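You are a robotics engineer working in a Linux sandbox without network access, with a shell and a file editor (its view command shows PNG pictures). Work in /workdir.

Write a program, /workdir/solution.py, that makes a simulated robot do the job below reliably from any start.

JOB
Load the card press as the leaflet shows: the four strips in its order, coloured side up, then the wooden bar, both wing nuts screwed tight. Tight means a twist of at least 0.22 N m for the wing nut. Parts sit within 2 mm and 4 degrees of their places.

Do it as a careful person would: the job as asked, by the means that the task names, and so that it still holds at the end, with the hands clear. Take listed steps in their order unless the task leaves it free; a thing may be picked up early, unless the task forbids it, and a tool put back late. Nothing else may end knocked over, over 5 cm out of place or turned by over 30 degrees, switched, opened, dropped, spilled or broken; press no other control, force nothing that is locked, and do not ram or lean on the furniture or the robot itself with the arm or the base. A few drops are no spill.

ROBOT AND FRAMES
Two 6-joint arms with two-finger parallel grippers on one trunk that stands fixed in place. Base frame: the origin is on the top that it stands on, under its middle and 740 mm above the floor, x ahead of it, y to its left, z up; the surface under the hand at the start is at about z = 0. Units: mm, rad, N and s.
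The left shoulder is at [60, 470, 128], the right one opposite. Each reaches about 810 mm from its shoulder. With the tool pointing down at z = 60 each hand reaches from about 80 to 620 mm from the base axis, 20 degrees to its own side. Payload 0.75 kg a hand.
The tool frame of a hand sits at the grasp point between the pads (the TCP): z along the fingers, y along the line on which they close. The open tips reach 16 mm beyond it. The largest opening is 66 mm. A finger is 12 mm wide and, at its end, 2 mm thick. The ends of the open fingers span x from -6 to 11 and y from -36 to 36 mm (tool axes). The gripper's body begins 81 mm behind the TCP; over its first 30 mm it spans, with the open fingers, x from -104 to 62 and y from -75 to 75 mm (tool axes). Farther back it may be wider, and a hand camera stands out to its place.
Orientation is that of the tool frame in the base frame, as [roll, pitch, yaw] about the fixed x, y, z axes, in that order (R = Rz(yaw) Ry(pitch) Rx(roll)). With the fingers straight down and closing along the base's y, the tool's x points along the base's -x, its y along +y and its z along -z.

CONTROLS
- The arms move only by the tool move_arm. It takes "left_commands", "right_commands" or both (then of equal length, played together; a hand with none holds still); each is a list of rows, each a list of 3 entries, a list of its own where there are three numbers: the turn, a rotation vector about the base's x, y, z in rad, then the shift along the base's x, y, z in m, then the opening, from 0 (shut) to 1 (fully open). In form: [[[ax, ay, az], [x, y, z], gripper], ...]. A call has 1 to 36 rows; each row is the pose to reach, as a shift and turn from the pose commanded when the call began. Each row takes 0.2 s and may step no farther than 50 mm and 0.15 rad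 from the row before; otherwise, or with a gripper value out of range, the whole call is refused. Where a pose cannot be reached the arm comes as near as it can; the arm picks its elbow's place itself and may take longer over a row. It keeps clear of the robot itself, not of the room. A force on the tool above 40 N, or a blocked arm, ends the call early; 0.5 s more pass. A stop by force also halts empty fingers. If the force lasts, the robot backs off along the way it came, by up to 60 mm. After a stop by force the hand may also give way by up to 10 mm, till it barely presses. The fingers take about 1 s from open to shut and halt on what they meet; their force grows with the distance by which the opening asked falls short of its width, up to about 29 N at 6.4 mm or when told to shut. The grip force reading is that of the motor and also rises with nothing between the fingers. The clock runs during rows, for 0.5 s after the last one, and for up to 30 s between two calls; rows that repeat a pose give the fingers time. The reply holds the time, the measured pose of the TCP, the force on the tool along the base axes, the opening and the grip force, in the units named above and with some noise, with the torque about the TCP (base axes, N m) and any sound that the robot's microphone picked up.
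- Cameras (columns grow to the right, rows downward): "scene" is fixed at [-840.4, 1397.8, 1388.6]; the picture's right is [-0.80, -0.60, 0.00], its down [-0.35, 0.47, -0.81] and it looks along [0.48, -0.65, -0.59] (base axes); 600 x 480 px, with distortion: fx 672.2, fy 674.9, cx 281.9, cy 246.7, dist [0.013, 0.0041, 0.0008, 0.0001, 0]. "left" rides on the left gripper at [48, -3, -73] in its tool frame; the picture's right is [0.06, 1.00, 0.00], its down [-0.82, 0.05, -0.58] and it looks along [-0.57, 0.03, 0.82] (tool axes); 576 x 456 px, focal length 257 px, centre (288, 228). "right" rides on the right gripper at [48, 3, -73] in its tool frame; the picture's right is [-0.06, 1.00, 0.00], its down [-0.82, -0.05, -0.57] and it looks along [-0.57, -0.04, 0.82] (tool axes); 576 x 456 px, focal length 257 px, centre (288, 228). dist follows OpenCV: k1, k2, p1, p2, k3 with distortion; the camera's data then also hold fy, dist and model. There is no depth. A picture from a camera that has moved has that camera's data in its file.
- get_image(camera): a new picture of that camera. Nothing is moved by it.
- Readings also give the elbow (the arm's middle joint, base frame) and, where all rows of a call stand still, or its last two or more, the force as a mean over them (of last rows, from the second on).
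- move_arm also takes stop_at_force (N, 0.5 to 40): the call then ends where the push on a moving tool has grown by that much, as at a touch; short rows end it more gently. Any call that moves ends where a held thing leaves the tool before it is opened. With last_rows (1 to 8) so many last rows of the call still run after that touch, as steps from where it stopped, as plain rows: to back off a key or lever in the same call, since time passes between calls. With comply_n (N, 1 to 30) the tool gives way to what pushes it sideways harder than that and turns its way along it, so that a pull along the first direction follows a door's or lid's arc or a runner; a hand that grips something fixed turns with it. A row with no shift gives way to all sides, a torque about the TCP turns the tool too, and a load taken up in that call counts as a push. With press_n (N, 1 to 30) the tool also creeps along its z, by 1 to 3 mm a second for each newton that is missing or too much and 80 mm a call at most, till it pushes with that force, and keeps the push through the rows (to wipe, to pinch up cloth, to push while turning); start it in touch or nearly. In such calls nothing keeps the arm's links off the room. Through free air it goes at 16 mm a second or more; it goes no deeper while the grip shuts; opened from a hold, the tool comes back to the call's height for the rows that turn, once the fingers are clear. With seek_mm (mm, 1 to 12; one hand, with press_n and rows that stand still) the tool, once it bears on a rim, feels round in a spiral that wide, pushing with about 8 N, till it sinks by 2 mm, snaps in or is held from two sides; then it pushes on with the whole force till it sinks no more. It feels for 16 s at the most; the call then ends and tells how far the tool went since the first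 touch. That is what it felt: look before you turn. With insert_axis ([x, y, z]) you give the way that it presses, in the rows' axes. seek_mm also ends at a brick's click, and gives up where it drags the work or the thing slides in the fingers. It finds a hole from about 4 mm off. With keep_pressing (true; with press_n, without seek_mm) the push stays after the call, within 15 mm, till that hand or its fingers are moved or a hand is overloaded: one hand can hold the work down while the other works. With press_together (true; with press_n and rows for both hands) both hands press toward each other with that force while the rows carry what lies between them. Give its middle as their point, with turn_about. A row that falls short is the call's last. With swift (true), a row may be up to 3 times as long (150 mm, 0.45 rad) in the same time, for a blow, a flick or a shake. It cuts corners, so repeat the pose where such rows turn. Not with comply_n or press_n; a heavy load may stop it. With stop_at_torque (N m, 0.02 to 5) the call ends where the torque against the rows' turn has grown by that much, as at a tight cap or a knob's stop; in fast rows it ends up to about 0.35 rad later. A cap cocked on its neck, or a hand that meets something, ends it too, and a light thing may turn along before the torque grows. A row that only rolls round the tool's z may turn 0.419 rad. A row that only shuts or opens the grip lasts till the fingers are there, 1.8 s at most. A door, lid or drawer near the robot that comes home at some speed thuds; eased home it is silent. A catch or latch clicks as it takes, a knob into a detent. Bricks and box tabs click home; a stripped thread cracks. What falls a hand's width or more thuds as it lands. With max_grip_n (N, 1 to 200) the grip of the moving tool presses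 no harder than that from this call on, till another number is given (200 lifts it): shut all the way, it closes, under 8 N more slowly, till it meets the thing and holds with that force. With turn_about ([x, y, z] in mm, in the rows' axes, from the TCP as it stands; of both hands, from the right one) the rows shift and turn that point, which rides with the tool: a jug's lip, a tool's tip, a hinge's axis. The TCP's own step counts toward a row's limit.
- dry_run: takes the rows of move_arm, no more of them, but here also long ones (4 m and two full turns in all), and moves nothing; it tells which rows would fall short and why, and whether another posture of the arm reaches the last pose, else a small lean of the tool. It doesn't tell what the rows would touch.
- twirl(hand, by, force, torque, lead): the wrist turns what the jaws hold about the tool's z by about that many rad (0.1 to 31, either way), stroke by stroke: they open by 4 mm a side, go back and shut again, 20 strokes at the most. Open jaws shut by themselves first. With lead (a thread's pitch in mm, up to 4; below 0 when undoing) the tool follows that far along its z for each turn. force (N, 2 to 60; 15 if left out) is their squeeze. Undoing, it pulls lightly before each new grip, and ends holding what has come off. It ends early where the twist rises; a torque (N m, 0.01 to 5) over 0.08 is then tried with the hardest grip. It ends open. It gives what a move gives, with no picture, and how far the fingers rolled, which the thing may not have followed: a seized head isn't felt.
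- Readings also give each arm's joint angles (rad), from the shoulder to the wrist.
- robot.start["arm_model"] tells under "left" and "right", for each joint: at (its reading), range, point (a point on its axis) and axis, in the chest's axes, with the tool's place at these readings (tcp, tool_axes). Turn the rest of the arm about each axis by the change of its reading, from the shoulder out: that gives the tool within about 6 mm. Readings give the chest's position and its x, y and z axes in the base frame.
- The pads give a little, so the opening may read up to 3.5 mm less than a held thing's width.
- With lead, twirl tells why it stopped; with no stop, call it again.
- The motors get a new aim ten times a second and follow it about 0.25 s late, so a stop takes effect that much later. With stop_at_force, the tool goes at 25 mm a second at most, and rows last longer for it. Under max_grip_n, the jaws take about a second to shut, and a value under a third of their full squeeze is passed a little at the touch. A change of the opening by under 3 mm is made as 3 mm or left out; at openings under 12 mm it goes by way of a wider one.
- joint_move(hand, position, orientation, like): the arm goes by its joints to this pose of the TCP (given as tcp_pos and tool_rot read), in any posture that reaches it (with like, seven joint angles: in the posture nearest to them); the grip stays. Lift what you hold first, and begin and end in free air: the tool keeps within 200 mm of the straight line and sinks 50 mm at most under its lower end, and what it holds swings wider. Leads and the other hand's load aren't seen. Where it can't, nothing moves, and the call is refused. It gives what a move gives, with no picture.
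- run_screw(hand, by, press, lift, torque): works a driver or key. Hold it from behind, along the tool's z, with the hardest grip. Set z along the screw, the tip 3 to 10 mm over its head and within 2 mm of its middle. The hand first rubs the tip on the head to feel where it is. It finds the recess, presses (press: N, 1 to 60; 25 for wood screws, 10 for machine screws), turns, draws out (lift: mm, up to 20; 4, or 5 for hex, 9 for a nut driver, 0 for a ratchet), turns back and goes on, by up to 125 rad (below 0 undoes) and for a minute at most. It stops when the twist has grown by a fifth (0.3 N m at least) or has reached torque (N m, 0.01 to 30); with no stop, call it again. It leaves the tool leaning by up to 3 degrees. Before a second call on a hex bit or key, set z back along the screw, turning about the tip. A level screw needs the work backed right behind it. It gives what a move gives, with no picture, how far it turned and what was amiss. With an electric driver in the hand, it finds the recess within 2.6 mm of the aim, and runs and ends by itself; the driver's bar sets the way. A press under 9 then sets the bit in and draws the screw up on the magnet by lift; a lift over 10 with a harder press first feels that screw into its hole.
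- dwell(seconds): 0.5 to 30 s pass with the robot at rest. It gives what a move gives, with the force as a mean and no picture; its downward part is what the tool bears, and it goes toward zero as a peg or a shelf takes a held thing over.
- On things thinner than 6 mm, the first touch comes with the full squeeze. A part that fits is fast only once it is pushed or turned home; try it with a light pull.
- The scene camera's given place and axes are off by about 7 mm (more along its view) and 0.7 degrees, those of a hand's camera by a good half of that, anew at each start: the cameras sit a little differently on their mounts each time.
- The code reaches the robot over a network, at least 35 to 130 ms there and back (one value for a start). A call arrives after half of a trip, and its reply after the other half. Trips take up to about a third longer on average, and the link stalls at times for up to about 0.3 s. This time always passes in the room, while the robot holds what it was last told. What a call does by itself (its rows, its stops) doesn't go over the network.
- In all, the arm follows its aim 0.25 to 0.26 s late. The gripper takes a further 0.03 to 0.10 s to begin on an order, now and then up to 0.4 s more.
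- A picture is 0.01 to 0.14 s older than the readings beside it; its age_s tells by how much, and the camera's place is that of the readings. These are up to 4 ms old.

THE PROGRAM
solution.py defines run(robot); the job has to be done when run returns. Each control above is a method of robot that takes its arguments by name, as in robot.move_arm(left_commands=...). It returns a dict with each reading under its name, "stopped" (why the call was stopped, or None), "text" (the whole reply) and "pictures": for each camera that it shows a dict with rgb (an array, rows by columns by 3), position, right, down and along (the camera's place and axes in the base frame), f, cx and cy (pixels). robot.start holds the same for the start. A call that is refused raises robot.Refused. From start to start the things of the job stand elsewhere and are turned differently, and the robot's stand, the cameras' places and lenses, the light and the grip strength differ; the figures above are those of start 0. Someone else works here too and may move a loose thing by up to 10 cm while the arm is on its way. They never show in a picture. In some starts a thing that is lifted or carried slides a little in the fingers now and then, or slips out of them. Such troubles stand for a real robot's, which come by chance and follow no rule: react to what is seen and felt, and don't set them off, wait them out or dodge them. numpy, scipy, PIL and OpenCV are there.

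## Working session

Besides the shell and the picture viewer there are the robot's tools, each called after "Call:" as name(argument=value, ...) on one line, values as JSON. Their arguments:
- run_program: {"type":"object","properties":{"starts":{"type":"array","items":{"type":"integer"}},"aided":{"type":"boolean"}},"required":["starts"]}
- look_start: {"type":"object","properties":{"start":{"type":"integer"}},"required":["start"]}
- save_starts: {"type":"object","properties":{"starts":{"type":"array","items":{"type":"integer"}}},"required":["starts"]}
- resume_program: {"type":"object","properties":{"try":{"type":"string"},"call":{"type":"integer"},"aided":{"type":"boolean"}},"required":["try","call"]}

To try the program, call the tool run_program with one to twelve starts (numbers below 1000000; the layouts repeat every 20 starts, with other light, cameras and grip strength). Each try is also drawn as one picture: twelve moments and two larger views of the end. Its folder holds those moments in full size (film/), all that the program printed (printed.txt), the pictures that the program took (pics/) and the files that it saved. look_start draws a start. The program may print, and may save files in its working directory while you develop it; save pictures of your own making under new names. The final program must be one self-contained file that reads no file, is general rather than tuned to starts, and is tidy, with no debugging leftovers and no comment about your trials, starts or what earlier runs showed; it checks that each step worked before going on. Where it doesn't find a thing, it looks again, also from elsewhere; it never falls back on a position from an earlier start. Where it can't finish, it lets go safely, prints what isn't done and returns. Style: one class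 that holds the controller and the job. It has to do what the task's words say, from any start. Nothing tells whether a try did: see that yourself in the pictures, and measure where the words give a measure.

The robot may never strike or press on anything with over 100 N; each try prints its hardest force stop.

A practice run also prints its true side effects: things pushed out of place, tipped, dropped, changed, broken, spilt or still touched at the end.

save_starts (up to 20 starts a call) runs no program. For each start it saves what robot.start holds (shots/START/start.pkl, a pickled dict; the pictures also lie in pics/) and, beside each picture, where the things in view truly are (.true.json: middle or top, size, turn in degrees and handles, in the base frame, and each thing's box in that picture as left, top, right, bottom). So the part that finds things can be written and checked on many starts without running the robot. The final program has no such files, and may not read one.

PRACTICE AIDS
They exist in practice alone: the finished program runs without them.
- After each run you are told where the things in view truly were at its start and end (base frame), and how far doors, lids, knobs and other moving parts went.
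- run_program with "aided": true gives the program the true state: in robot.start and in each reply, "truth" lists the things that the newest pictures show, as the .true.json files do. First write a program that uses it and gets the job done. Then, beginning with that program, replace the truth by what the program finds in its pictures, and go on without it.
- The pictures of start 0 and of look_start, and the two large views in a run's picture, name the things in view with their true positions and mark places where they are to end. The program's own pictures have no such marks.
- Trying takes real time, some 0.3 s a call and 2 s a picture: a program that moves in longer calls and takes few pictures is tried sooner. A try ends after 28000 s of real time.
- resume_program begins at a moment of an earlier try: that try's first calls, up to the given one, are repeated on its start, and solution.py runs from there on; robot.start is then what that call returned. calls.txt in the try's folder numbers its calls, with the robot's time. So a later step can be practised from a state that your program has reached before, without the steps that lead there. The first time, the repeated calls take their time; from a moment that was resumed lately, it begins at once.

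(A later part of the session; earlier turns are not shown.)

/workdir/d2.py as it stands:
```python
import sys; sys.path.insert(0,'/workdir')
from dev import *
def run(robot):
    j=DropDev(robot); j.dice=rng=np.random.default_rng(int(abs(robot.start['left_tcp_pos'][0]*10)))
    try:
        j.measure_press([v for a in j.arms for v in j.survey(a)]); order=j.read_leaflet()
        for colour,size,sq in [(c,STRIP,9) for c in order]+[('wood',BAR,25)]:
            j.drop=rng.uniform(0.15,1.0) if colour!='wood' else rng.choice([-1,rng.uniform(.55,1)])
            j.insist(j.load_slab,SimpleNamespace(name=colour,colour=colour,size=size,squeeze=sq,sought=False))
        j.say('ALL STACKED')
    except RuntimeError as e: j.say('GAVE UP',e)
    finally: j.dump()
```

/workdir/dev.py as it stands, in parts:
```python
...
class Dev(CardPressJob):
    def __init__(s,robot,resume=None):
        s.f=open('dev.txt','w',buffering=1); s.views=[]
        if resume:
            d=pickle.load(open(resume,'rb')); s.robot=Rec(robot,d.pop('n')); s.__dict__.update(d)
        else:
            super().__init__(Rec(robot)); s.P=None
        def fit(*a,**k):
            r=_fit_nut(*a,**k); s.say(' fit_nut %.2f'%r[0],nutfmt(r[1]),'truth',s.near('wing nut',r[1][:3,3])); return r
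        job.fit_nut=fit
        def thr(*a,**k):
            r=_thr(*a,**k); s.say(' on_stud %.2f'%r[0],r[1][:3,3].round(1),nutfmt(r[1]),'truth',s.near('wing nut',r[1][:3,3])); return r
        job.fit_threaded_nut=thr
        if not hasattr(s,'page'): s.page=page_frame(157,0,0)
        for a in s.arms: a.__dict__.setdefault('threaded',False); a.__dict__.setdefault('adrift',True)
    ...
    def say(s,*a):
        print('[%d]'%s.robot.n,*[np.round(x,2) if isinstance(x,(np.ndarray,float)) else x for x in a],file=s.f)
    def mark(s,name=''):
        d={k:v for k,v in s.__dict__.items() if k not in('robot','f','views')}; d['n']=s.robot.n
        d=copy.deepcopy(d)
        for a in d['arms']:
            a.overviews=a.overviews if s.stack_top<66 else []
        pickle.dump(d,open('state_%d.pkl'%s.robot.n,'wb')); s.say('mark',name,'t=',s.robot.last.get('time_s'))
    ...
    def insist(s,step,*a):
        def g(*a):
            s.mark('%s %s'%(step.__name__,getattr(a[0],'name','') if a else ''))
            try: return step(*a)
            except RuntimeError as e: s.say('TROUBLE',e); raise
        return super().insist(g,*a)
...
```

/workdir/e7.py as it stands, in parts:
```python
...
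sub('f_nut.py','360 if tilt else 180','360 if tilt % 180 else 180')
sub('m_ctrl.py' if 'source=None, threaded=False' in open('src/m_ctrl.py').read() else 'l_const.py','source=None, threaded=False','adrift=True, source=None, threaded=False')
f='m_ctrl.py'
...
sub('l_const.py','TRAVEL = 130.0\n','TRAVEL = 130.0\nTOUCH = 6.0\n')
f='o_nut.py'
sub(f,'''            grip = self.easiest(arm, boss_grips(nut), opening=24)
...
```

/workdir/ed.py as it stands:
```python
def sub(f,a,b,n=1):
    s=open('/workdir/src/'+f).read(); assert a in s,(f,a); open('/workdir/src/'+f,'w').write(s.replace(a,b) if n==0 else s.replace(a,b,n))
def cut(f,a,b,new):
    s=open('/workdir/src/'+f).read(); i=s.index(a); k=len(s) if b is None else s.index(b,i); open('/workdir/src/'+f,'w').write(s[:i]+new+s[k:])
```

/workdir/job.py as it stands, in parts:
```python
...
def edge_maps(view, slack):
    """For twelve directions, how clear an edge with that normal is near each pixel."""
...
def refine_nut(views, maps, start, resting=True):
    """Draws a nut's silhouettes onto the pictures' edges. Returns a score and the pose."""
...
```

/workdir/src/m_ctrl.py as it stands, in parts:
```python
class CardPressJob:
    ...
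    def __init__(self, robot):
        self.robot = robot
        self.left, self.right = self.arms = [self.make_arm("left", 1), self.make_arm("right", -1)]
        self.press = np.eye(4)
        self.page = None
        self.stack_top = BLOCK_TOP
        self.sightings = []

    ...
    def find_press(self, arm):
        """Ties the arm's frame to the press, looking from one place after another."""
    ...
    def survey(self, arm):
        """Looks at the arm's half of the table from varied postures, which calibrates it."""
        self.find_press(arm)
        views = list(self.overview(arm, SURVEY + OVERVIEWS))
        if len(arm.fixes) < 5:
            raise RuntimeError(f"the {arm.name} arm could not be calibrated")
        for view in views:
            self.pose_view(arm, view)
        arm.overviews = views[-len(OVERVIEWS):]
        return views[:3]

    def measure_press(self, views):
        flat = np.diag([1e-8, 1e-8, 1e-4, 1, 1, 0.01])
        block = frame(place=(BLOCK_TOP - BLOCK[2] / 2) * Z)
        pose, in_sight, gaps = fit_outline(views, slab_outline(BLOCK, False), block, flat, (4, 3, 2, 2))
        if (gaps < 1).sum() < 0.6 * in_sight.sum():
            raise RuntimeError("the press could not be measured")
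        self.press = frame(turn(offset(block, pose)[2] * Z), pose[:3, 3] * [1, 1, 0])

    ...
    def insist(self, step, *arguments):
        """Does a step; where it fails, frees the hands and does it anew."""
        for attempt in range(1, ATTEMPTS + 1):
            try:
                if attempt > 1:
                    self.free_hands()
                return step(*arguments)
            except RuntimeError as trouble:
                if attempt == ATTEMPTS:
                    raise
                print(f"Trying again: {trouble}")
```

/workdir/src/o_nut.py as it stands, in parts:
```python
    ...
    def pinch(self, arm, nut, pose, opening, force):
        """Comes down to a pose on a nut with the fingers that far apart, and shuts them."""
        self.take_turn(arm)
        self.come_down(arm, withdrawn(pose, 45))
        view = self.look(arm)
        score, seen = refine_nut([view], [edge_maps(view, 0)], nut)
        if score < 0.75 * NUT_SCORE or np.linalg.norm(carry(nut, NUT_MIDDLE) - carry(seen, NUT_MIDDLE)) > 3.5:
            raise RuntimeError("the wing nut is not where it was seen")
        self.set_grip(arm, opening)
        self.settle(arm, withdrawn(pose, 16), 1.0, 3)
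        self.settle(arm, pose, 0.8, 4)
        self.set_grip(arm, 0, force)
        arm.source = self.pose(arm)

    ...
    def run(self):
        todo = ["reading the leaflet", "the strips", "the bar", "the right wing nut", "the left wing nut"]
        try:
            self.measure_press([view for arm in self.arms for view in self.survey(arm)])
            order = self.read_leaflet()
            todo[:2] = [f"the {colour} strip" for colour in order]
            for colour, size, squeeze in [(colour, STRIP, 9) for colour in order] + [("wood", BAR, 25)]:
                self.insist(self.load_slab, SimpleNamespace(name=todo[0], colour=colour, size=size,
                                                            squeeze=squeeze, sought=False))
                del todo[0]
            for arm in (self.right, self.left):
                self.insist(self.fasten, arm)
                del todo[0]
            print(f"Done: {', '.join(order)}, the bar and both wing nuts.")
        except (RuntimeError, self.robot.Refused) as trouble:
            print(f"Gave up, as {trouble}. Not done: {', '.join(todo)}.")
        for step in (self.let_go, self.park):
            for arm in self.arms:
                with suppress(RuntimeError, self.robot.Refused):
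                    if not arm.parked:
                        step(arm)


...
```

View /workdir/v/a.png

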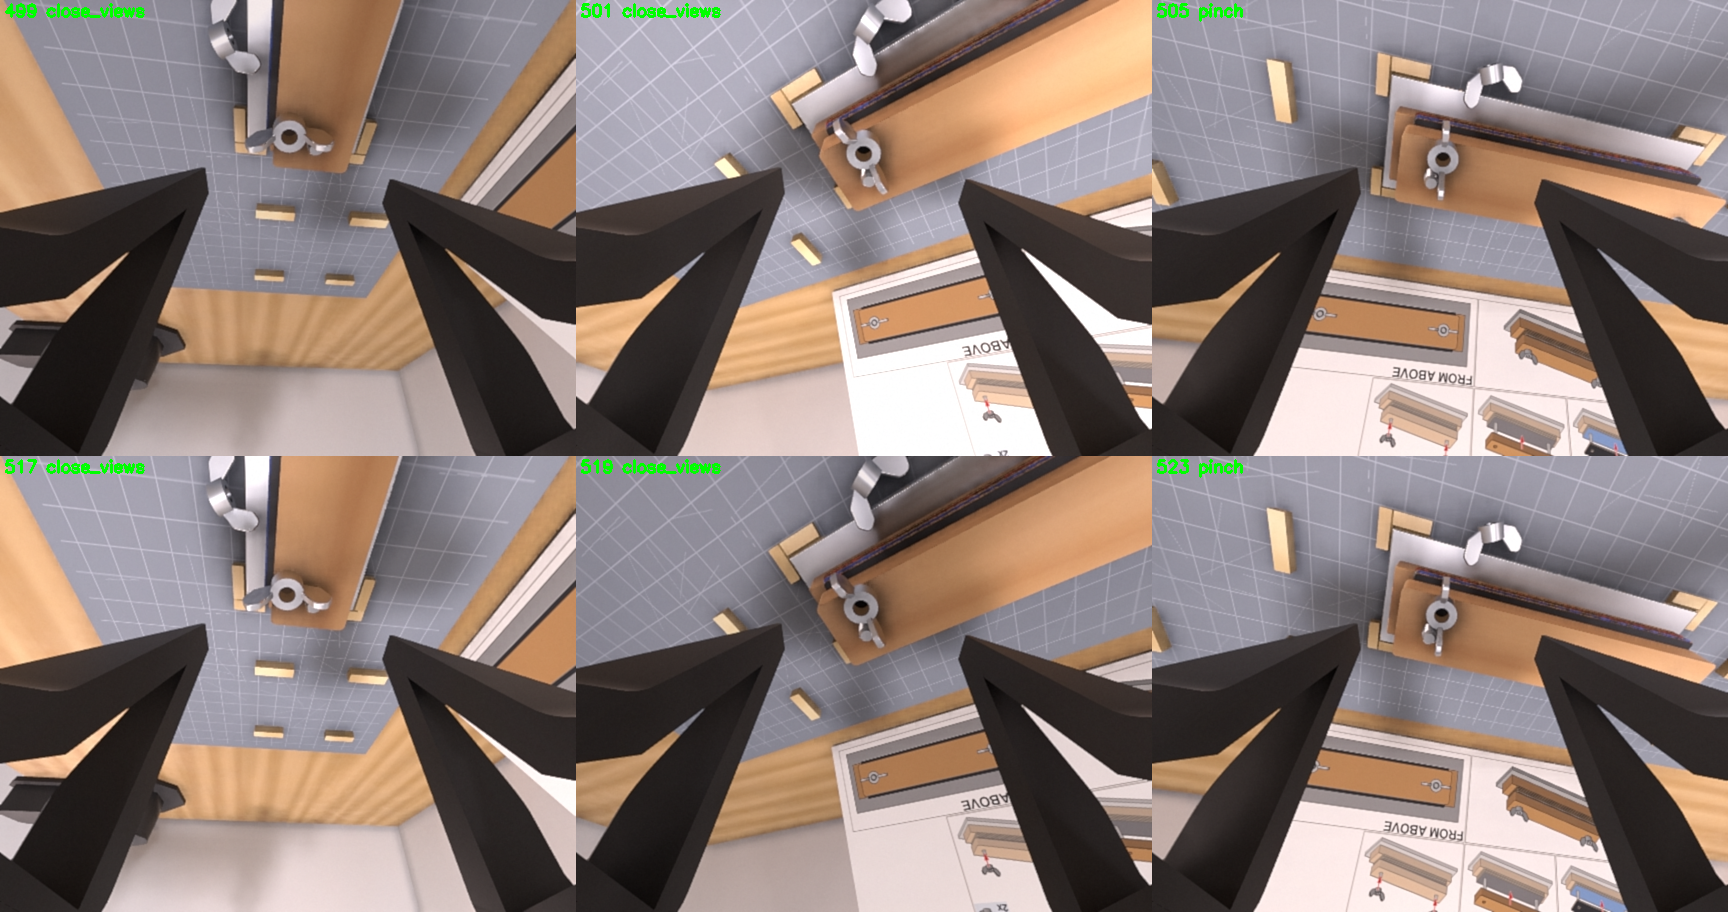

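```bash
cd /workdir; cat src/b_grid.py src/c_press.py src/d_edges.py src/g_page.py
```

```text
# ---------------------------------------------------------------- pictures

def project(view, points):
    local = (np.asarray(points, float) - view.pose[:3, 3]) @ view.pose[:3, :3]
    return view.focal * local[..., :2] / np.maximum(local[..., 2:], 1e-3) + view.centre


def sight(view, pixels):
    """Rays through pixels, in the camera's axes."""
    flat = (np.asarray(pixels, float) - view.centre) / view.focal
    return np.concatenate([flat, np.ones_like(flat[..., :1])], -1)


def on_level(view, pixels, height):
    rays = sight(view, pixels) @ view.pose[:3, :3].T
    reach = (height - view.pose[2, 3]) / np.minimum(rays[..., 2:], -1e-3)
    return view.pose[:3, 3] + rays * reach


def sample(image, pixels):
    """The image's values at an array of pixel places (zero outside)."""
    shape = pixels.shape[:-1]
    flat = np.clip(pixels.reshape(-1, 2), -9, 9999).astype(np.float32)
    flat = np.concatenate([flat, np.zeros((-len(flat) % 256, 2), np.float32)]).reshape(-1, 256, 2)
    values = cv2.remap(image, flat, None, cv2.INTER_LINEAR)
    return values.reshape(-1, *image.shape[2:])[:int(np.prod(shape))].reshape(shape + image.shape[2:])


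def grid_marks(view):
    """Points on thin light lines over a grey ground: their pixels and directions."""
    grey = cv2.GaussianBlur(np.log(view.rgb.astype(np.float32).mean(2) + 12), (0, 0), 0.9)
    gx, gy = (cv2.Sobel(grey, -1, *order, scale=1 / 8) for order in ((1, 0), (0, 1)))
    gxx, gxy, gyy = (cv2.Sobel(grey, -1, *order, scale=1 / 4) for order in ((2, 0), (1, 1), (0, 2)))
    crest = np.maximum(-(gxx + gyy), 0)
    cos2, sin2, size = (cv2.GaussianBlur(part * crest, (0, 0), 1.5)
                        for part in ((gxx - gyy) / 2, gxy, np.hypot((gxx - gyy) / 2, gxy)))
    angle = np.arctan2(sin2, cos2) / 2
    nx, ny = -np.sin(angle), np.cos(angle)
    bend = -(gxx * nx * nx + 2 * gxy * nx * ny + gyy * ny * ny)
    aside = (gx * nx + gy * ny) / np.maximum(bend, 1e-9)
    soft = cv2.GaussianBlur(view.rgb, (0, 0), 2).astype(np.float32)
    ground = ((soft[..., 0] - soft[..., 2] < 0.22 * soft.mean(2)) & (soft.mean(2) > 45)
              & (np.ptp(soft, axis=2) < 0.45 * soft.max(2)))
    found = ((np.abs(aside) * np.maximum(np.abs(nx), np.abs(ny)) <= 0.5) & (bend > 0.005)
             & (cv2.erode(ground.astype(np.uint8), np.ones((5, 5))) > 0)
             & (np.hypot(cos2, sin2) > 0.6 * size)
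             & (cv2.GaussianBlur(np.hypot(gx, gy), (0, 0), 1.5) < 0.02 + bend))
    found[:3] = found[-3:] = found[:, :3] = found[:, -3:] = False
    _, labels, stats, _ = cv2.connectedComponentsWithStats(found.astype(np.uint8))
    found &= stats[labels, cv2.CC_STAT_AREA] >= 6
    rows, columns = np.nonzero(found)
    return (np.c_[columns + (aside * nx)[found], rows + (aside * ny)[found]],
            np.c_[ny[found], -nx[found]])


def grid_family(rays, directions, rotation):
    """For each mark, the axis that is constant along its line: 0 for x, 1 for y."""
    along = np.c_[directions, np.zeros(len(rays))] @ rotation.T
    along -= rays * along[:, 2:] / np.minimum(rays[:, 2:], -1e-3)
    return (np.abs(along[:, 0]) > np.abs(along[:, 1])).astype(int)


def rough_on_grid(view, pixels, directions):
    """The camera's pose from the grid alone, up to whole cells."""
    rotation, place = view.pose[:3, :3], view.pose[:3, 3]
    local = sight(view, pixels)
    steep = unit(local @ rotation.T)[:, 2] < -0.4
    pixels, directions, local = pixels[steep], directions[steep], local[steep]
    drawn = np.zeros(view.rgb.shape[:2], np.uint8)
    drawn[tuple(np.round(pixels[:, ::-1]).astype(int).T)] = 255
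    lines = cv2.HoughLinesP(drawn, 1, np.pi / 360, 22, minLineLength=35, maxLineGap=8)
    if lines is None:
        return view.pose
    lines = lines.reshape(-1, 2, 2).astype(float)
    normals = unit(np.cross(sight(view, lines[:, 0]), sight(view, lines[:, 1])))
    lengths = np.linalg.norm(lines[:, 0] - lines[:, 1], axis=1)
    for width in (0.1, 0.1, 0.06, 0.04, 0.03, 0.02, 0.015, 0.015):
        turned = normals @ rotation.T
        axes = np.eye(3)[np.abs(turned[:, :2]).argmin(1)]
        miss, slope = (turned * axes).sum(1), np.cross(turned, axes)
        weights = (lengths / 50) ** 2 / (1 + (miss / width) ** 2) ** 2
        rotation = turn(-np.linalg.solve(slope.T @ (slope * weights[:, None]) + 0.05 * np.eye(3),
                                         slope.T @ (weights * miss))) @ rotation
    rays = local @ rotation.T
    family = grid_family(rays, directions, rotation)
    across = rays[np.arange(len(rays)), family] / -rays[:, 2]
    heights = place[2] - BOARD_TOP + np.arange(-20, 20, 0.5)
    waves = np.array([np.exp(2j * np.pi / GRID * heights[:, None] * across[family == axis]).sum(1)
                      for axis in (0, 1)])
    best = np.abs(waves).sum(0).argmax()
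    spot = GRID / 2 - np.angle(waves[:, best]) * GRID / (2 * np.pi)
    spot += np.round((place[:2] - spot) / GRID) * GRID
    return frame(rotation, np.r_[spot, heights[best] + BOARD_TOP])


def fit_on_grid(view, pixels, directions, start, doubt):
    """Refines a camera pose on the grid's lines.

    Returns the pose, what the picture alone tells of it (an inverse covariance), and
    whether the lines agree with it."""
    local, each = sight(view, pixels), np.arange(len(pixels))
    pose, prior = start, np.linalg.inv(doubt)
    for step in range(14):
        rotation, place = pose[:3, :3], pose[:3, 3]
        rays = local @ rotation.T
        family = grid_family(rays, directions, rotation)
        spots = place + rays * (BOARD_TOP - place[2]) / np.minimum(rays[:, 2:], -1e-3)
        spots[each, family] = np.floor(spots[each, family] / GRID) * GRID + GRID / 2
        lines = np.eye(3)[1 - family]
        normals = np.cross(lines, spots - place)
        seen = normals @ rotation
        scale = view.focal / np.hypot(seen[:, 0], seen[:, 1])
        miss = (seen * local).sum(1) * scale
        slope = np.c_[np.cross(rays, normals), np.cross(lines, rays)] * scale[:, None]
        gap = GRID * np.abs(slope[each, 3 + family])
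        usable = ((rays[:, 2] < -0.25) & (gap > 5) & on_board(spots, -8)
                  & (np.abs((seen[:, :2] * directions).sum(1)) * scale < 0.2 * view.focal)
                  & ((np.abs(spots[:, 0]) > 52) | (np.abs(spots[:, 1]) > 127)))
        width = np.sqrt(((slope @ doubt) * slope).sum(1) * 0.4 ** step + 0.3 ** 2)
        weights = 0.1 * usable * (width < 0.3 * gap) / (1 + (miss / (2 * width)) ** 2) ** 2 / width ** 2
        told = slope.T @ (slope * weights[:, None])
        pose = nudged(pose, -np.linalg.solve(told + prior,
                                             slope.T @ (weights * miss) + prior @ offset(start, pose)))
    good = usable & (np.abs(miss) < 0.6)
    agrees = good.sum() > 0.7 * usable.sum() and np.bincount(family[good], minlength=2).min() > 60
    return pose, told, agrees


def on_board(points, margin=0.0):
    x, y = points[..., 0], points[..., 1]
    return ((x > BOARD_X[0] - margin) & (x < BOARD_X[1] + margin)
            & (y > BOARD_Y[0] - margin) & (y < BOARD_Y[1] + margin))


def warmth(rgb):
    """High on wood, low on the grey board and on steel."""
    colour = rgb.astype(np.float32) + 8
    return (colour[..., 0] - colour[..., 2]) / colour.sum(-1)


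def press_cell(view):
    """Where the press's middle lies in the frame of a view that is right up to whole cells."""
    sides = [(side, end) for side in (-1, 1) for end in (-1, 1)]
    pairs = [([side * 20, end * y, BLOCK_TOP], [side * 33, end * y, 16])
             for side, end in sides for y in (10, 30, 50, 70)]
    pairs += [([side * 10, end * 103, BLOCK_TOP], [side * 10, end * 120, BLOCK_TOP]) for side, end in sides]
    pairs += [([side * 45, end * y, 18], [side * 60, end * y, 18]) for side, end in sides for y in (98, 110)]
    pairs += [([side * x, end * 120, 18], [side * x, end * 133, 18]) for side, end in sides for x in (31, 43)]
    cells = np.array([(x, y, 0) for x in range(100, 560, 20) for y in range(-300, 320, 20)])
    pixels = project(view, cells[:, None, None] + np.array(pairs))
    values = sample(cv2.GaussianBlur(warmth(view.rgb), (0, 0), 1), pixels)
    seen = sample(1 - view.fingers, pixels).all(2)
    scores = ((np.clip((values[..., 0] - values[..., 1]) / 0.07, -1, 1) * seen).sum(1)
              / np.maximum(seen.sum(1), 0.7 * len(pairs)))
    second, best = np.argsort(scores)[-2:]
    return cells[best] if scores[best] > max(0.5, scores[second] + 0.08) else None


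def finger_mask(view):
    """Non-zero where the hand's own fingers are in the picture."""
    mask = np.zeros(view.rgb.shape[:2], np.uint8)
    for side in (-1, 1):
        corners = (FINGER + [0, view.opening / 2, 0]) * [1, side, 1]
        pixels = np.round(project(view, carry(view.tool, corners))).astype(np.int32)
        cv2.fillConvexPoly(mask, cv2.convexHull(pixels), 1)
    return cv2.dilate(mask, np.ones((7, 7), np.uint8))


def slab_corners(size):
    return np.array(list(product((-0.5, 0.5), repeat=3))) * size


def slab_outline(size, holes=True):
    """Points on the rim of a slab's top face and of its holes, with their ways out of the face."""
    width, length, thickness = size / 2
    points, outward = [], []
    for side in (-1, 1):
        for y in np.linspace(3 - length, length - 3, 60):
            points.append([side * width, y, thickness])
            outward.append(side * X)
        for x in np.linspace(3 - width, width - 3, 20):
            points.append([x, side * length, thickness])
            outward.append(side * Y)
    for side in (-1, 1):
        for angle in np.linspace(0, 2 * np.pi, 24 * holes, endpoint=False):
            way = np.array([np.cos(angle), np.sin(angle), 0])
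            points.append(side * STUD_Y * Y + thickness * Z + HOLE_RADIUS * way)
            outward.append(-way)
    return np.array(points), np.array(outward)


def edge_misses(view, pose, outline, reach):
    """How far, in pixels, the picture's edges lie outside an outline; the slope of that
    with the outline's pose; and which points were in sight and which found an edge."""
    points, outward = carry(pose, outline[0]), outline[1] @ pose[:3, :3].T
    pixels = project(view, points)
    tangents = unit(project(view, points + 0.1 * np.cross(pose[:3, 2], outward)) - pixels)
    normals = tangents[:, ::-1] * [1, -1]
    normals *= np.sign(((project(view, points + 0.1 * outward) - pixels) * normals).sum(1))[:, None]
    steps = np.arange(-reach - 2.5, reach + 2.6, 0.5)
    track = pixels[:, None] + steps[:, None] * normals[:, None]
    in_sight = (((track > 1) & (track < 2 * view.centre - 1)).all((1, 2))
                & ~sample(view.fingers, track).any(1))
    colours = np.mean([sample(view.tones, track + aside * tangents[:, None]) for aside in (-1, 0, 1)], 0)
    change = np.linalg.norm(colours[:, 4:] - colours[:, :-4], axis=2)
    foreign = np.linalg.norm(colours[:, :-6] - colours[:, :3].mean(1, keepdims=True), axis=2)
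    below, peak, above = change[:, :-2], change[:, 1:-1], change[:, 2:]
    places = steps[3:-3] + 0.25 * (above - below) / np.maximum(2 * peak - above - below, 1e-6)
    scores = ((peak >= below) & (peak > above) & (peak > 0.07)) * np.minimum(peak, 0.3) * np.exp(
        -0.5 * (steps[3:-3] / reach) ** 2 - np.maximum(foreign - 0.35 * peak, 0) / 0.15)
    best = scores.argmax(1)
    each = np.arange(len(best))
    pull = np.stack([((project(view, points + 0.1 * axis) - pixels) * normals).sum(1) / 0.1
                     for axis in np.eye(3)], 1)
    slope = np.c_[np.cross(points - pose[:3, 3], pull), pull]
    found = in_sight & (scores[each, best] > 0.01)
    return np.where(found, places[each, best], 0), slope, in_sight, found


def fit_outline(views, outline, start, doubt, reaches=(9, 9, 6, 4, 3, 2, 2)):
    """The pose at which an outline meets the pictures' edges; and for each picture and
    point, whether it is in sight and how many pixels it lies from an edge."""
    pose, prior = start, np.linalg.inv(doubt)
    for reach in reaches:
        miss, slope, in_sight, found = map(np.concatenate, zip(
            *[edge_misses(view, pose, outline, reach) for view in views]))
        step = np.zeros(6)
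        for width in (reach / 2, reach / 3, reach / 4):
            weights = found / (1 + ((miss - slope @ step) / width) ** 2) ** 2 / (1 + width ** 2)
            step = np.linalg.solve(slope.T @ (slope * weights[:, None]) + prior,
                                   slope.T @ (weights * miss) - prior @ offset(start, pose))
        pose = nudged(pose, step)
    gaps = np.where(found, np.abs(miss - slope @ step), np.inf)
    return pose, in_sight.reshape(len(views), -1), gaps.reshape(len(views), -1)

def page_frame(x, y, yaw):
    """A leaning page: origin in the middle of its foot, x to the reader's right, y up the page."""
    return frame(turn((yaw - np.pi / 2) * Z) @ turn(PAGE_SLOPE * X), [x, y, PAGE_FOOT])


def find_page(views):
    """The leaflet's pose behind the board, from the white of its foot on the wooden table, or None."""
    half = PAGE_WIDTH / 2
    pairs = [([x, -10, 0], [x, 4, 0]) for x in np.linspace(10 - half, half - 10, 8)]
    pairs += [([side * (half + 4), y, 0], [side * (half - 4), y, 0]) for side in (-1, 1) for y in (8, 20, 32, 44)]
    places = np.mgrid[BOARD_X[1]:BOARD_X[1] + 150:3, -260:260:3, 0:1].reshape(3, -1).T
    warm = [cv2.GaussianBlur(warmth(view.rgb), (0, 0), 1) for view in views]
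    best, best_score = None, 0.55
    for yaw in np.radians(np.arange(-9, 9.1, 1.5)):
        points = places[:, None, None] + carry(page_frame(0, 0, yaw), pairs)
        total, count = 0, 0.5
        for view, image in zip(views, warm):
            pixels = project(view, points)
            values, seen = sample(image, pixels), sample(1 - view.fingers, pixels).all(2)
            total, count = total + seen * np.tanh((values[..., 0] - values[..., 1]) / 0.08), count + seen
        scores = (total / count).mean(1)
        if scores.max() > best_score:
            best, best_score = page_frame(*places[scores.argmax(), :2], yaw), scores.max()
    return best


def read_order(views, page):
    """The strips' colours in the leaflet's order, or None while a step is hidden or unclear."""
    stroke = np.linspace(-24, 24, 17)[:, None] * [1, -0.2, 0]
    order = []
    for step in STEPS:
        inks = []
        for view in views:
            pixels = project(view, carry(page, [step + stroke, step + stroke + [-6, 16, 0]]))
            ink, paper = sample(view.rgb, pixels)[:, sample(1 - view.fingers, pixels).all(0)]
            inks.extend(ink / (paper + 1.0))
        if len(inks) < 10:
            return None
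        misses = {name: np.linalg.norm(np.median(inks, axis=0) - ink) for name, ink in INKS.items()}
        order.append(min(misses, key=misses.get) if min(misses.values()) < 0.3 else None)
    return order if set(order) == set(INKS) else None
```

```bash
cd /workdir; cat src/e_slab.py
```

```text
def plan_view(view, image, height, step):
    """The image as it lies on a level, a row for each x; which of it is in sight; its corner."""
    corner = np.round(view.pose[:3, 3] + [0, 0, height - view.pose[2, 3]]) - [360, 360, 0]
    lattice = np.mgrid[0:720:step, 0:720:step, 0:1].reshape(3, -1).T + corner
    side = int(np.sqrt(len(lattice)))
    pixels = project(view, lattice).reshape(side, side, 2)
    steep = unit(lattice - view.pose[:3, 3])[:, 2].reshape(side, side) < -0.45
    clear = cv2.erode(1 - view.fingers, np.ones((3, 3), np.uint8), borderValue=0)
    return sample(image, pixels), steep & (sample(clear, pixels) > 0), corner


def board_colour(view, near=None):
    """The colour of the board in this picture, or of its part near a place; it stands for the light."""
    spots = np.mgrid[-160:125:10, -340:345:10, 8:9].reshape(3, -1).T
    pixels = project(view, spots)
    colours = sample(view.rgb, pixels).astype(float)
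    grey = ((np.ptp(colours, axis=1) < 0.3 * colours.max(1)) & (sample(view.fingers, pixels) == 0)
            & (unit(spots - view.pose[:3, 3])[:, 2] < -0.3))
    colours = colours[grey]
    if near is not None:
        colours = colours[np.argsort(np.linalg.norm(spots[grey] - near, axis=1))[:350]]
    return np.percentile(colours, 50, axis=0) if len(colours) > 20 else np.array([115.0, 118, 128])


def likeness(colours, ground, name):
    """From 0 to 1: how well colours pass for a named one, given the board's colour."""
    red, green, blue = np.moveaxis((colours + 5.0) / (ground + 5.0), -1, 0)
    level = (red + green + blue) / 3
    reddish, yellowish = (red - green) / level, (green - blue) / level
    hue = np.hypot(reddish, yellowish)
    margins = {
        "red": [(reddish - yellowish - 0.45) / 0.3],
        "blue": [(-reddish - yellowish - 0.45) / 0.3],
        "white": [(level - 1.1) / 0.3, (0.4 - hue) / 0.15],
        "black": [(0.85 - level) / 0.25, (0.5 - hue) / 0.2],
        "wood": [(yellowish - 0.15) / 0.15, (reddish - 0.1) / 0.15, (0.75 - reddish + yellowish) / 0.2],
    }[name]
    return np.clip(np.min(margins, axis=0), 0, 1)


def face_likeness(view, pose, part):
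    """How much of a slab's top face shows the part's colour."""
    face = np.mgrid[-15:16:10, -65:66:10, 0:1].reshape(3, -1).T + Z * part.size[2] / 2
    pixels = project(view, carry(pose, face))
    seen = ((pixels > 0) & (pixels < 2 * view.centre)).all(1) & (sample(view.fingers, pixels) == 0)
    if seen.sum() < 10:
        return 0.0
    return likeness(sample(view.rgb, pixels[seen]), board_colour(view, pose[:3, 3]), part.colour).mean()


def slab_guesses(view, part, height, step=2):
    """Level poses at which the part's colour fills its outline and edges run along it."""
    smooth = cv2.medianBlur(view.rgb, 5)
    plan, seen, corner = plan_view(view, smooth, height, step)
    tones = cv2.GaussianBlur(np.log(plan.astype(np.float32) + 40), (0, 0), 0.8)
    seen = cv2.erode(seen.astype(np.uint8), np.ones((5, 5), np.uint8)).astype(np.float32)
    x, y = np.indices(seen.shape) * step + corner[:2, None, None]
    free = (x < BOARD_X[1] + 15) & ((np.abs(x) > 40) | (np.abs(y) > 115))
    colour = likeness(plan, board_colour(view), part.colour).astype(np.float32) * seen * free
    gradient = [cv2.Sobel(tones, -1, *order, scale=1 / 8) * seen[..., None] for order in ((0, 1), (1, 0))]
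    width, length = np.round(part.size[:2] / step / 2).astype(int)
    middle, guesses = (len(plan) - 1) / 2, []
    for yaw in np.radians(np.arange(0, 180, 3.0)):
        cos, sin = np.cos(yaw), np.sin(yaw)
        across, along = (np.minimum(np.linalg.norm(a * gradient[0] + b * gradient[1], axis=2) / 0.06, 1)
                         for a, b in ((cos, sin), (-sin, cos)))
        spin = cv2.getRotationMatrix2D((middle, middle), -np.degrees(yaw), 1)
        layers = cv2.warpAffine(np.dstack([across - along, colour]).astype(np.float32), spin, plan.shape[:2])
        sides = cv2.blur(layers[..., 0], (2 * length + 1, 1))
        ends = cv2.blur(-layers[..., 0], (1, 2 * width + 1))
        sides = np.roll(sides, width, 0), np.roll(sides, -width, 0)
        scores = (cv2.blur(layers[..., 1], (2 * length + 1, 2 * width + 1))
                  * (np.minimum(*sides) + 0.5 * sum(sides)
                     + 0.4 * (np.roll(ends, length, 1) + np.roll(ends, -length, 1))))
        for _ in range(2):
            _, score, _, spot = cv2.minMaxLoc(scores)
            cv2.circle(scores, spot, 12, 0, -1)
            column, row = cv2.invertAffineTransform(spin) @ [*spot, 1]
            guesses.append((score, yaw, corner + [row * step, column * step, -part.size[2] / 2]))
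    kept = []
    for score, yaw, place in sorted(guesses, key=lambda guess: -guess[0]):
        if score > 0.15 and all(np.linalg.norm(place - other[:3, 3]) > 8 for other in kept):
            kept.append(frame(turn(yaw * Z), place))
    return kept[:6]


def colour_fill(views, fills, part, rotations, places):
    """For many poses, how far the part's colour fills its silhouettes and ends at their rims."""
    length, lanes = part.size[1] / 2, (-0.7, 0, 0.7)
    along, share, margin, weights = np.array(
        [(y, lane, 0, 1 / 36) for y in np.linspace(6 - length, length - 6, 12) for lane in lanes]
        + [(y, side, 5 * side, -1 / 32) for y in np.linspace(6 - length, length - 6, 12) for side in (-1, 1)]
        + [(side * (length + 8), lane, 0, -1 / 24) for side in (-1, 1) for lane in lanes]).T
    axes, total = rotations[:, :, 1], 0
    for view, fill in zip(views, fills):
        rays = places - view.pose[:3, 3]
        across = unit(np.cross(rays, axes))
        half = np.abs(np.einsum("nij,ni->nj", rotations, across)) @ part.size / 2
        points = (places[:, None] + along[:, None] * axes[:, None]
                  + (share * half[:, None] + margin)[..., None] * across[:, None])
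        facing = ((rays * rotations[:, :, 2]).sum(1) < 0) | (part.colour == "wood")
        total = total + sample(fill, project(view, points)) @ weights * np.minimum(half / 12, 1) * facing
    return total / len(views)


def buried(places, stack_top):
    """Whether slabs with their middles at these places would lie inside the press."""
    return (np.abs(places) < [22, 130, stack_top - 0.5]).all(-1)


def leaning_guesses(views, part, stack_top):
    """Poses of any slant on the board that suit the part's colour, bred from random ones."""
    def rotations(states):
        return Rotation.from_euler("yxz", states[:, :3]).as_matrix()

    def scores(states):
        return colour_fill(views, fills, part, rotations(states), states[:, 3:]) - buried(states[:, 3:], stack_top)

    fills = [cv2.GaussianBlur((likeness(cv2.medianBlur(view.rgb, 5), board_colour(view), part.colour) - 0.5)
                              .astype(np.float32) * (view.fingers == 0), (0, 0), 2) for view in views]
    dice = np.random.default_rng()
    low, high = np.array([(-1.3, -0.6, -1.7, -170, -320, 9), (1.3, 0.6, 1.7, 130, 320, 85)])
    states = dice.uniform(low, high, (20000, 6))
    states = states[np.argsort(-scores(states))[:96]]
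    for stage, scale in enumerate(np.geomspace(1, 0.08, 30)):
        steps = dice.normal(size=(len(states), 24, 6)) * [0.4, 0.12, 0.12, 10, 10, 8] * scale
        brood = np.clip(states[:, None] + steps * (np.arange(24) > 0)[:, None], low, high)
        merits = scores(brood.reshape(-1, 6)).reshape(-1, 24)
        states = brood[np.arange(len(brood)), merits.argmax(1)][np.argsort(-merits.max(1))[:96 - 2 * stage]]
    kept = []
    for state in states:
        if all((np.abs(state - other) > [0.25, 0.1, 0.1, 8, 8, 8]).any() for other in kept):
            kept.append(state)
    return [frame(rotations(state[None])[0], state[3:]) for state in kept[:8]]


def fit_slab(views, part, start, doubt, least=110):
    """The part's pose near a guess, and how well each picture bears it out, from 0 to 1.

    With fewer points of the outline in sight than least, the rest count as missed. The holes
    count unless the part lies on its side or the studs may fill them."""
    on_studs = np.abs(start[:2, 3]).max() < 6 and start[2, 3] - part.size[2] / 2 < STUD_TOP - 1
    holes = part.size[0] > part.size[2] and not on_studs
    pose, in_sight, gaps = fit_outline(views, slab_outline(part.size, holes), start, doubt)
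    hole_seen = not holes or (gaps[:, -48:] < 2).reshape(-1, 2, 24).sum(2).max(1) >= 12
    return pose, hole_seen * (gaps < 1).sum(1) / np.maximum(in_sight.sum(1), least)


def spot_slab(views, part, stack_top, guesses=()):
    """The evidence that the pictures show the part, and its pose there; or zero and None."""
    def weigh(guess):
        seen = [view for view in views if face_likeness(view, guess, part) > 0.15]
        if not seen:
            return 0.0, None
        pose, shares = fit_slab(seen, part, guess, spread(5, 5), 170)
        shares *= [min(1.0, 0.4 + 0.7 * face_likeness(view, pose, part)) for view in seen]
        if shares.max() < 0.6 or pose[0, 3] > BOARD_X[1] or buried(pose[:3, 3], stack_top):
            return 0.0, None
        return (shares ** 3).sum(), pose

    guesses = [*guesses] + [guess for height in (max(part.size[2], 18) + 3, part.size[2] + BOARD_TOP)
                            for view in views for guess in slab_guesses(view, part, height)]
    best = max(map(weigh, guesses), key=itemgetter(0), default=(0.0, None))
    slid = [best[1] @ frame(place=slide * Y) for slide in (-30, -20, -10, 10, 20, 30) if best[0]]
    return max([best, *map(weigh, slid)], key=itemgetter(0))
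```

```bash
cd /workdir; grep "roll\|TEXT" runs/035_start37/dev.txt | cut -c1-150 | sed -n 1,60p
```

```text
[197]  on_stud 0.10 [  0.2 -77.7  74.1] [  0.3 -78.7  84. ] yaw -84 tilt 6 roll 68 span 74 truth [-140. -255.   16.] yaw -84 tilt 90 z [2.0, 29.0]
[223]  fit_nut 0.81 [-139.6 -254.8   16.2] yaw -174 tilt 89 roll 19 span -84 truth [-140. -255.   16.] yaw -84 tilt 90 z [2.0, 29.0]
[256]  fit_nut 0.52 [-141.  -105.9   18.9] yaw -90 tilt 8 roll 18 span -161 truth [-141. -105.   18.] yaw -166 tilt 0 z [8.0, 28.0]
[278]   roll 4.80 wound 2.39 T [-0.12  0.01  0.05] F [0.  0.4 6.1] at [ -0.  -82.5  90. ] 14.8
[286]  on_stud 0.57 [ -0.8 -81.1  73.8] [ -0.7 -81.   83.8] yaw 51 tilt 1 roll -47 span 95 truth [  0. -80.  82.] yaw 95 tilt 0 z [72.0, 93.0]
[287]   roll 0.19 wound -0.62 T [-0.03  0.05  0.05] F [2.4 4.4 0.7] at [  1.6 -80.4 121.6] 65.9
[292]   roll 2.66 wound 2.04 T [ 0.01 -0.04  0.06] F [ 0.7  1.2 -0.1] at [  1.7 -80.7  87.6] 23.8
[296]   roll 4.10 wound 2.04 T [-0.01 -0.03  0.08] F [ 0.9 -0.6 -0.4] at [  1.9 -80.8  87.6] 24.1
[300]   roll 4.10 wound 2.04 T [-0.02 -0.03  0.08] F [-0.6 -1.5  0. ] at [  2.7 -81.7  88.8] 24.5
[304]   roll 4.10 wound 2.04 T [ 0.04 -0.06  0.1 ] F [-2.9 -4.9 -1.7] at [  1.3 -81.9  88.2] 23.8
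[308]   roll 4.10 wound 2.05 T [ 0.05 -0.02  0.06] F [-0.3 -1.5 -0.5] at [  1.9 -80.7  89.2] 23.8
[312]   roll 4.10 wound 2.04 T [ 0.05 -0.05  0.1 ] F [-2.4 -7.  -2.2] at [  1.8 -82.4  88.8] 23.8
[316]   roll 4.10 wound 2.05 T [0.   0.03 0.07] F [1.1 0.9 0.8] at [  2.5 -80.2  89.5] 24.1
[320]   roll 4.09 wound 2.05 T [-0.04  0.01  0.09] F [-1.9 -5.3 -1.2] at [  1.  -81.9  90.2] 24.5
[324]   roll 4.09 wound 2.04 T [-0.02  0.02  0.08] F [-0.2 -0.3 -0.7] at [  2.4 -80.7  89.2] 24.5
[328]   roll 4.10 wound 2.04 T [0.   0.03 0.02] F [-2.  -4.1 -0.7] at [  1.7 -81.1  88.8] 23.8
[332] TEXT ['stopped in row 31 (right hand): the torque grew by the amount asked; the commanded pose is now the measured one']
[332]   roll 4.10 wound 1.81 T [0.04 0.   0.03] F [-1.7 -3.6 -1.9] at [  1.3 -81.7  88.6] 23.8
[333]   roll 0.04 wound 1.83 T [ 0.   -0.01  0.22] F [-2.1 -2.9 -1.8] at [  1.1 -81.8  88.7] 24.1
[334]   roll 0.04 wound 1.87 T [-0.1   0.13  0.3 ] F [1.9 2.3 3.7] at [  1.3 -81.7  88.6] 24.5
[335]   roll 0.04 wound 1.91 T [ 0.05 -0.1   0.28] F [-2.3 -3.8 -0.7] at [  1.2 -81.9  88.7] 24.8
[336]   roll 0.04 wound 1.95 T [ 0.08 -0.14  0.34] F [ 0.  -1.9 -0.1] at [  1.1 -81.9  88.7] 24.8
[337]   roll 0.04 wound 1.99 T [-0.05  0.03  0.35] F [-1.4 -4.9 -0.3] at [  1.  -81.9  88.6] 24.8
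[338]   roll 0.04 wound 2.03 T [0.02 0.02 0.43] F [-1.2 -2.9  0.9] at [  1.  -81.9  88.7] 24.8
[339]   roll 0.04 wound 2.07 T [0.   0.16 0.48] F [2.  2.6 3.8] at [  0.8 -82.1  88.7] 24.8
[340]   roll 0.04 wound 2.11 T [0.03 0.17 0.5 ] F [0.9 3.  4.7] at [  0.8 -82.1  88.7] 24.8
[341]   roll 0.04 wound 2.15 T [0.04 0.08 0.51] F [-0.5 -3.1  0. ] at [  0.8 -82.2  88.8] 24.8
[348]  on_stud 0.54 [ -0.2 -79.6  66.1] [ -0.1 -79.7  76.1] yaw -23 tilt 1 roll -76 span 171 truth [  0. -80.  76.] yaw -10 tilt 0 z [66.0, 86.0]
[354]  on_stud 0.08 [ 2.2 78.9 74.7] [ 1.7 79.3 84.7] yaw 138 tilt 4 roll 43 span 91 truth [  0. -80.  76.] yaw -10 tilt 0 z [66.0, 86.0]
[363]  fit_nut 0.73 [ -88.4 -342.7   16.7] yaw -44 tilt 86 roll -18 span 45 truth [ -89. -343.   16.] yaw 45 tilt 90 z [2.0, 29.0]
[391]  fit_nut 0.61 [-113.6   -3.2   18.2] yaw -71 tilt 1 roll -88 span 111 truth [-114.   -3.   18.] yaw 111 tilt 0 z [8.0, 28.0]
[411]   roll 4.80 wound 2.39 T [0.12 0.04 0.08] F [ 0.3 -2.5 -2.6] at [ 1.  79.4 90. ] 14.8
[419]  on_stud 0.59 [-0.3 81.  73. ] [-0.4 81.  83. ] yaw -163 tilt 1 roll 69 span 176 truth [ 0. 81. 83.] yaw -4 tilt 0 z [73.0, 93.0]
[420]   roll 0.05 wound -0.76 T [0.02 0.06 0.03] F [ 1.  -1.5 -0.3] at [  0.9  80.4 118.6] 65.9
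[424]   roll 2.80 wound 2.05 T [-0.05 -0.02  0.03] F [-1.   1.3 -1.3] at [-2.4 79.5 89.7] 23.8
[428]   roll 4.10 wound 2.05 T [-0.02 -0.01  0.1 ] F [-1.1  1.2 -1.4] at [-2.2 79.8 89.7] 24.1
[432]   roll 4.09 wound 2.05 T [-0.01 -0.03  0.07] F [-1.9  1.1  0.6] at [-2.  80.  89.8] 23.8
[436]   roll 4.09 wound 2.05 T [-0.01 -0.01  0.08] F [-3.2  1.9 -0.8] at [-1.6 79.5 89.9] 23.8
[440]   roll 4.10 wound 2.05 T [-0.04 -0.04  0.12] F [-2.4  2.2 -0.3] at [-1.9 79.3 90.1] 24.1
[444]   roll 4.09 wound 2.04 T [0.   0.03 0.09] F [-1.1  0.6  1.3] at [-1.6 79.5 90. ] 24.1
[448]   roll 4.10 wound 2.05 T [-0.01  0.    0.06] F [-2.5  0.9 -0.9] at [-2.1 79.6 89.9] 24.1
[452]   roll 4.09 wound 2.04 T [ 0.01 -0.04  0.06] F [-2.   1.4  0.1] at [-2.  79.4 89.9] 24.1
[456]   roll 4.10 wound 2.05 T [ 0.   -0.05  0.09] F [-1.   1.6  0.5] at [-1.2 79.  90.2] 22.7
[460]   roll 4.10 wound 2.04 T [-0.05 -0.02  0.09] F [-1.9  1.3 -0.9] at [-1.9 79.2 90.4] 23.8
[464]   roll 4.10 wound 2.05 T [-0.07 -0.01  0.09] F [-3.1  0.4 -0.2] at [-1.6 79.3 90.2] 24.1
[468] TEXT ['stopped in row 19 (left hand): the torque grew by the amount asked; the commanded pose is now the measured one']
[468]   roll 4.09 wound 0.21 T [0.01 0.05 0.03] F [ 0.4 -0.7  1.4] at [-0.5 78.  90.1] 23.8
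[469]   roll 0.04 wound 0.23 T [-0.04 -0.08  0.18] F [ 0.1 -0.5 -1.5] at [-0.6 78.1 90.1] 24.1
[470]   roll 0.04 wound 0.26 T [0.1  0.04 0.32] F [-0.3 -0.8  1.4] at [-0.6 78.  90.1] 24.1
[471]   roll 0.04 wound 0.30 T [ 0.01 -0.07  0.32] F [-0.3 -0.2  0.1] at [-0.7 78.1 90.1] 24.5
[472]   roll 0.04 wound 0.34 T [0.05 0.1  0.34] F [ 0.7 -1.5  1.7] at [-0.8 78.  90.1] 24.5
[473]   roll 0.04 wound 0.38 T [-0.02 -0.06  0.37] F [-0.2  0.  -0.8] at [-0.8 78.1 90.1] 24.5
[474]   roll 0.04 wound 0.42 T [0.04 0.06 0.43] F [-0.4 -1.4  1.3] at [-0.9 78.1 90.1] 24.5
[475]   roll 0.04 wound 0.47 T [-0.03 -0.2   0.47] F [-0.5 -0.7 -2. ] at [-1.  78.1 90.1] 24.8
[476]   roll 0.04 wound 0.51 T [0.05 0.05 0.49] F [-0.4 -1.5  2.1] at [-0.9 78.1 90.2] 24.8
[477]   roll 0.04 wound 0.54 T [0.02 0.13 0.54] F [ 0.1 -1.9  1.7] at [-1.  78.2 90.3] 24.8
[478]   roll 0.04 wound 0.58 T [-0.12 -0.24  0.53] F [-0.2 -0.1 -4.1] at [-0.9 78.3 90.3] 24.8
[485]  on_stud 0.51 [-0.  80.6 67.1] [-0.3 81.  77.1] yaw 125 tilt 3 roll -61 span 154 truth [ 0. 81. 76.] yaw 153 tilt 0 z [66.0, 86.0]
```

```bash
cd /workdir; python3 - <<'E'
from ed import *
sub('o_nut.py','refine_nut([view], [edge_maps(view, 0)], nut)','refine_nut([view], [edge_maps(view, 0)], nut, False)')
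f='m_ctrl.py'
sub(f,'''        self.find_press(arm)
''','''        arm.errors, arm.guess, arm.fixes = np.zeros(18), np.zeros(18), []
        self.find_press(arm)
''')
sub(f,'''    def measure_press(self, views):
''','''    def measure_press(self):
        """Calibrates both arms and finds how the press lies in its brackets."""
        views = [view for arm in self.arms for view in self.survey(arm)]
''')
sub(f,'except RuntimeError as trouble:','except self.troubles as trouble:')
sub('l_const.py' if 'self.robot = robot' in open('src/l_const.py').read() else f,'''        self.robot = robot
''','''        self.robot = robot
        self.troubles = (RuntimeError, ValueError, cv2.error, robot.Refused)
''')
f='o_nut.py'
sub(f,'self.measure_press([view for arm in self.arms for view in self.survey(arm)])','self.insist(self.measure_press)')
sub(f,'except (RuntimeError, self.robot.Refused) as trouble:','except self.troubles as trouble:')
sub(f,'suppress(RuntimeError, self.robot.Refused)','suppress(*self.troubles)')
E
./build.sh; sed -i "s/j.measure_press(\[v for a in j.arms for v in j.survey(a)\])/j.measure_press()/" d2.py
python3 - <<'E'
s=open('/workdir/dev.py').read()
s=s.replace("if k not in('robot','f','views')}","if k not in('robot','f','views','troubles')}")
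s=s.replace("s.__dict__.update(d)","s.__dict__.update(d); s.troubles=(RuntimeError,ValueError,cv2.error,robot.Refused)")
s=s.replace("except RuntimeError as e: s.say('TROUBLE',e); raise","except Exception as e: s.say('TROUBLE',e if isinstance(e,RuntimeError) else traceback.format_exc()); raise")
open('/workdir/dev.py','w').write(s)
E
cp full.py solution.py; python3 -c "import dev"
```

```text
(no output)
```

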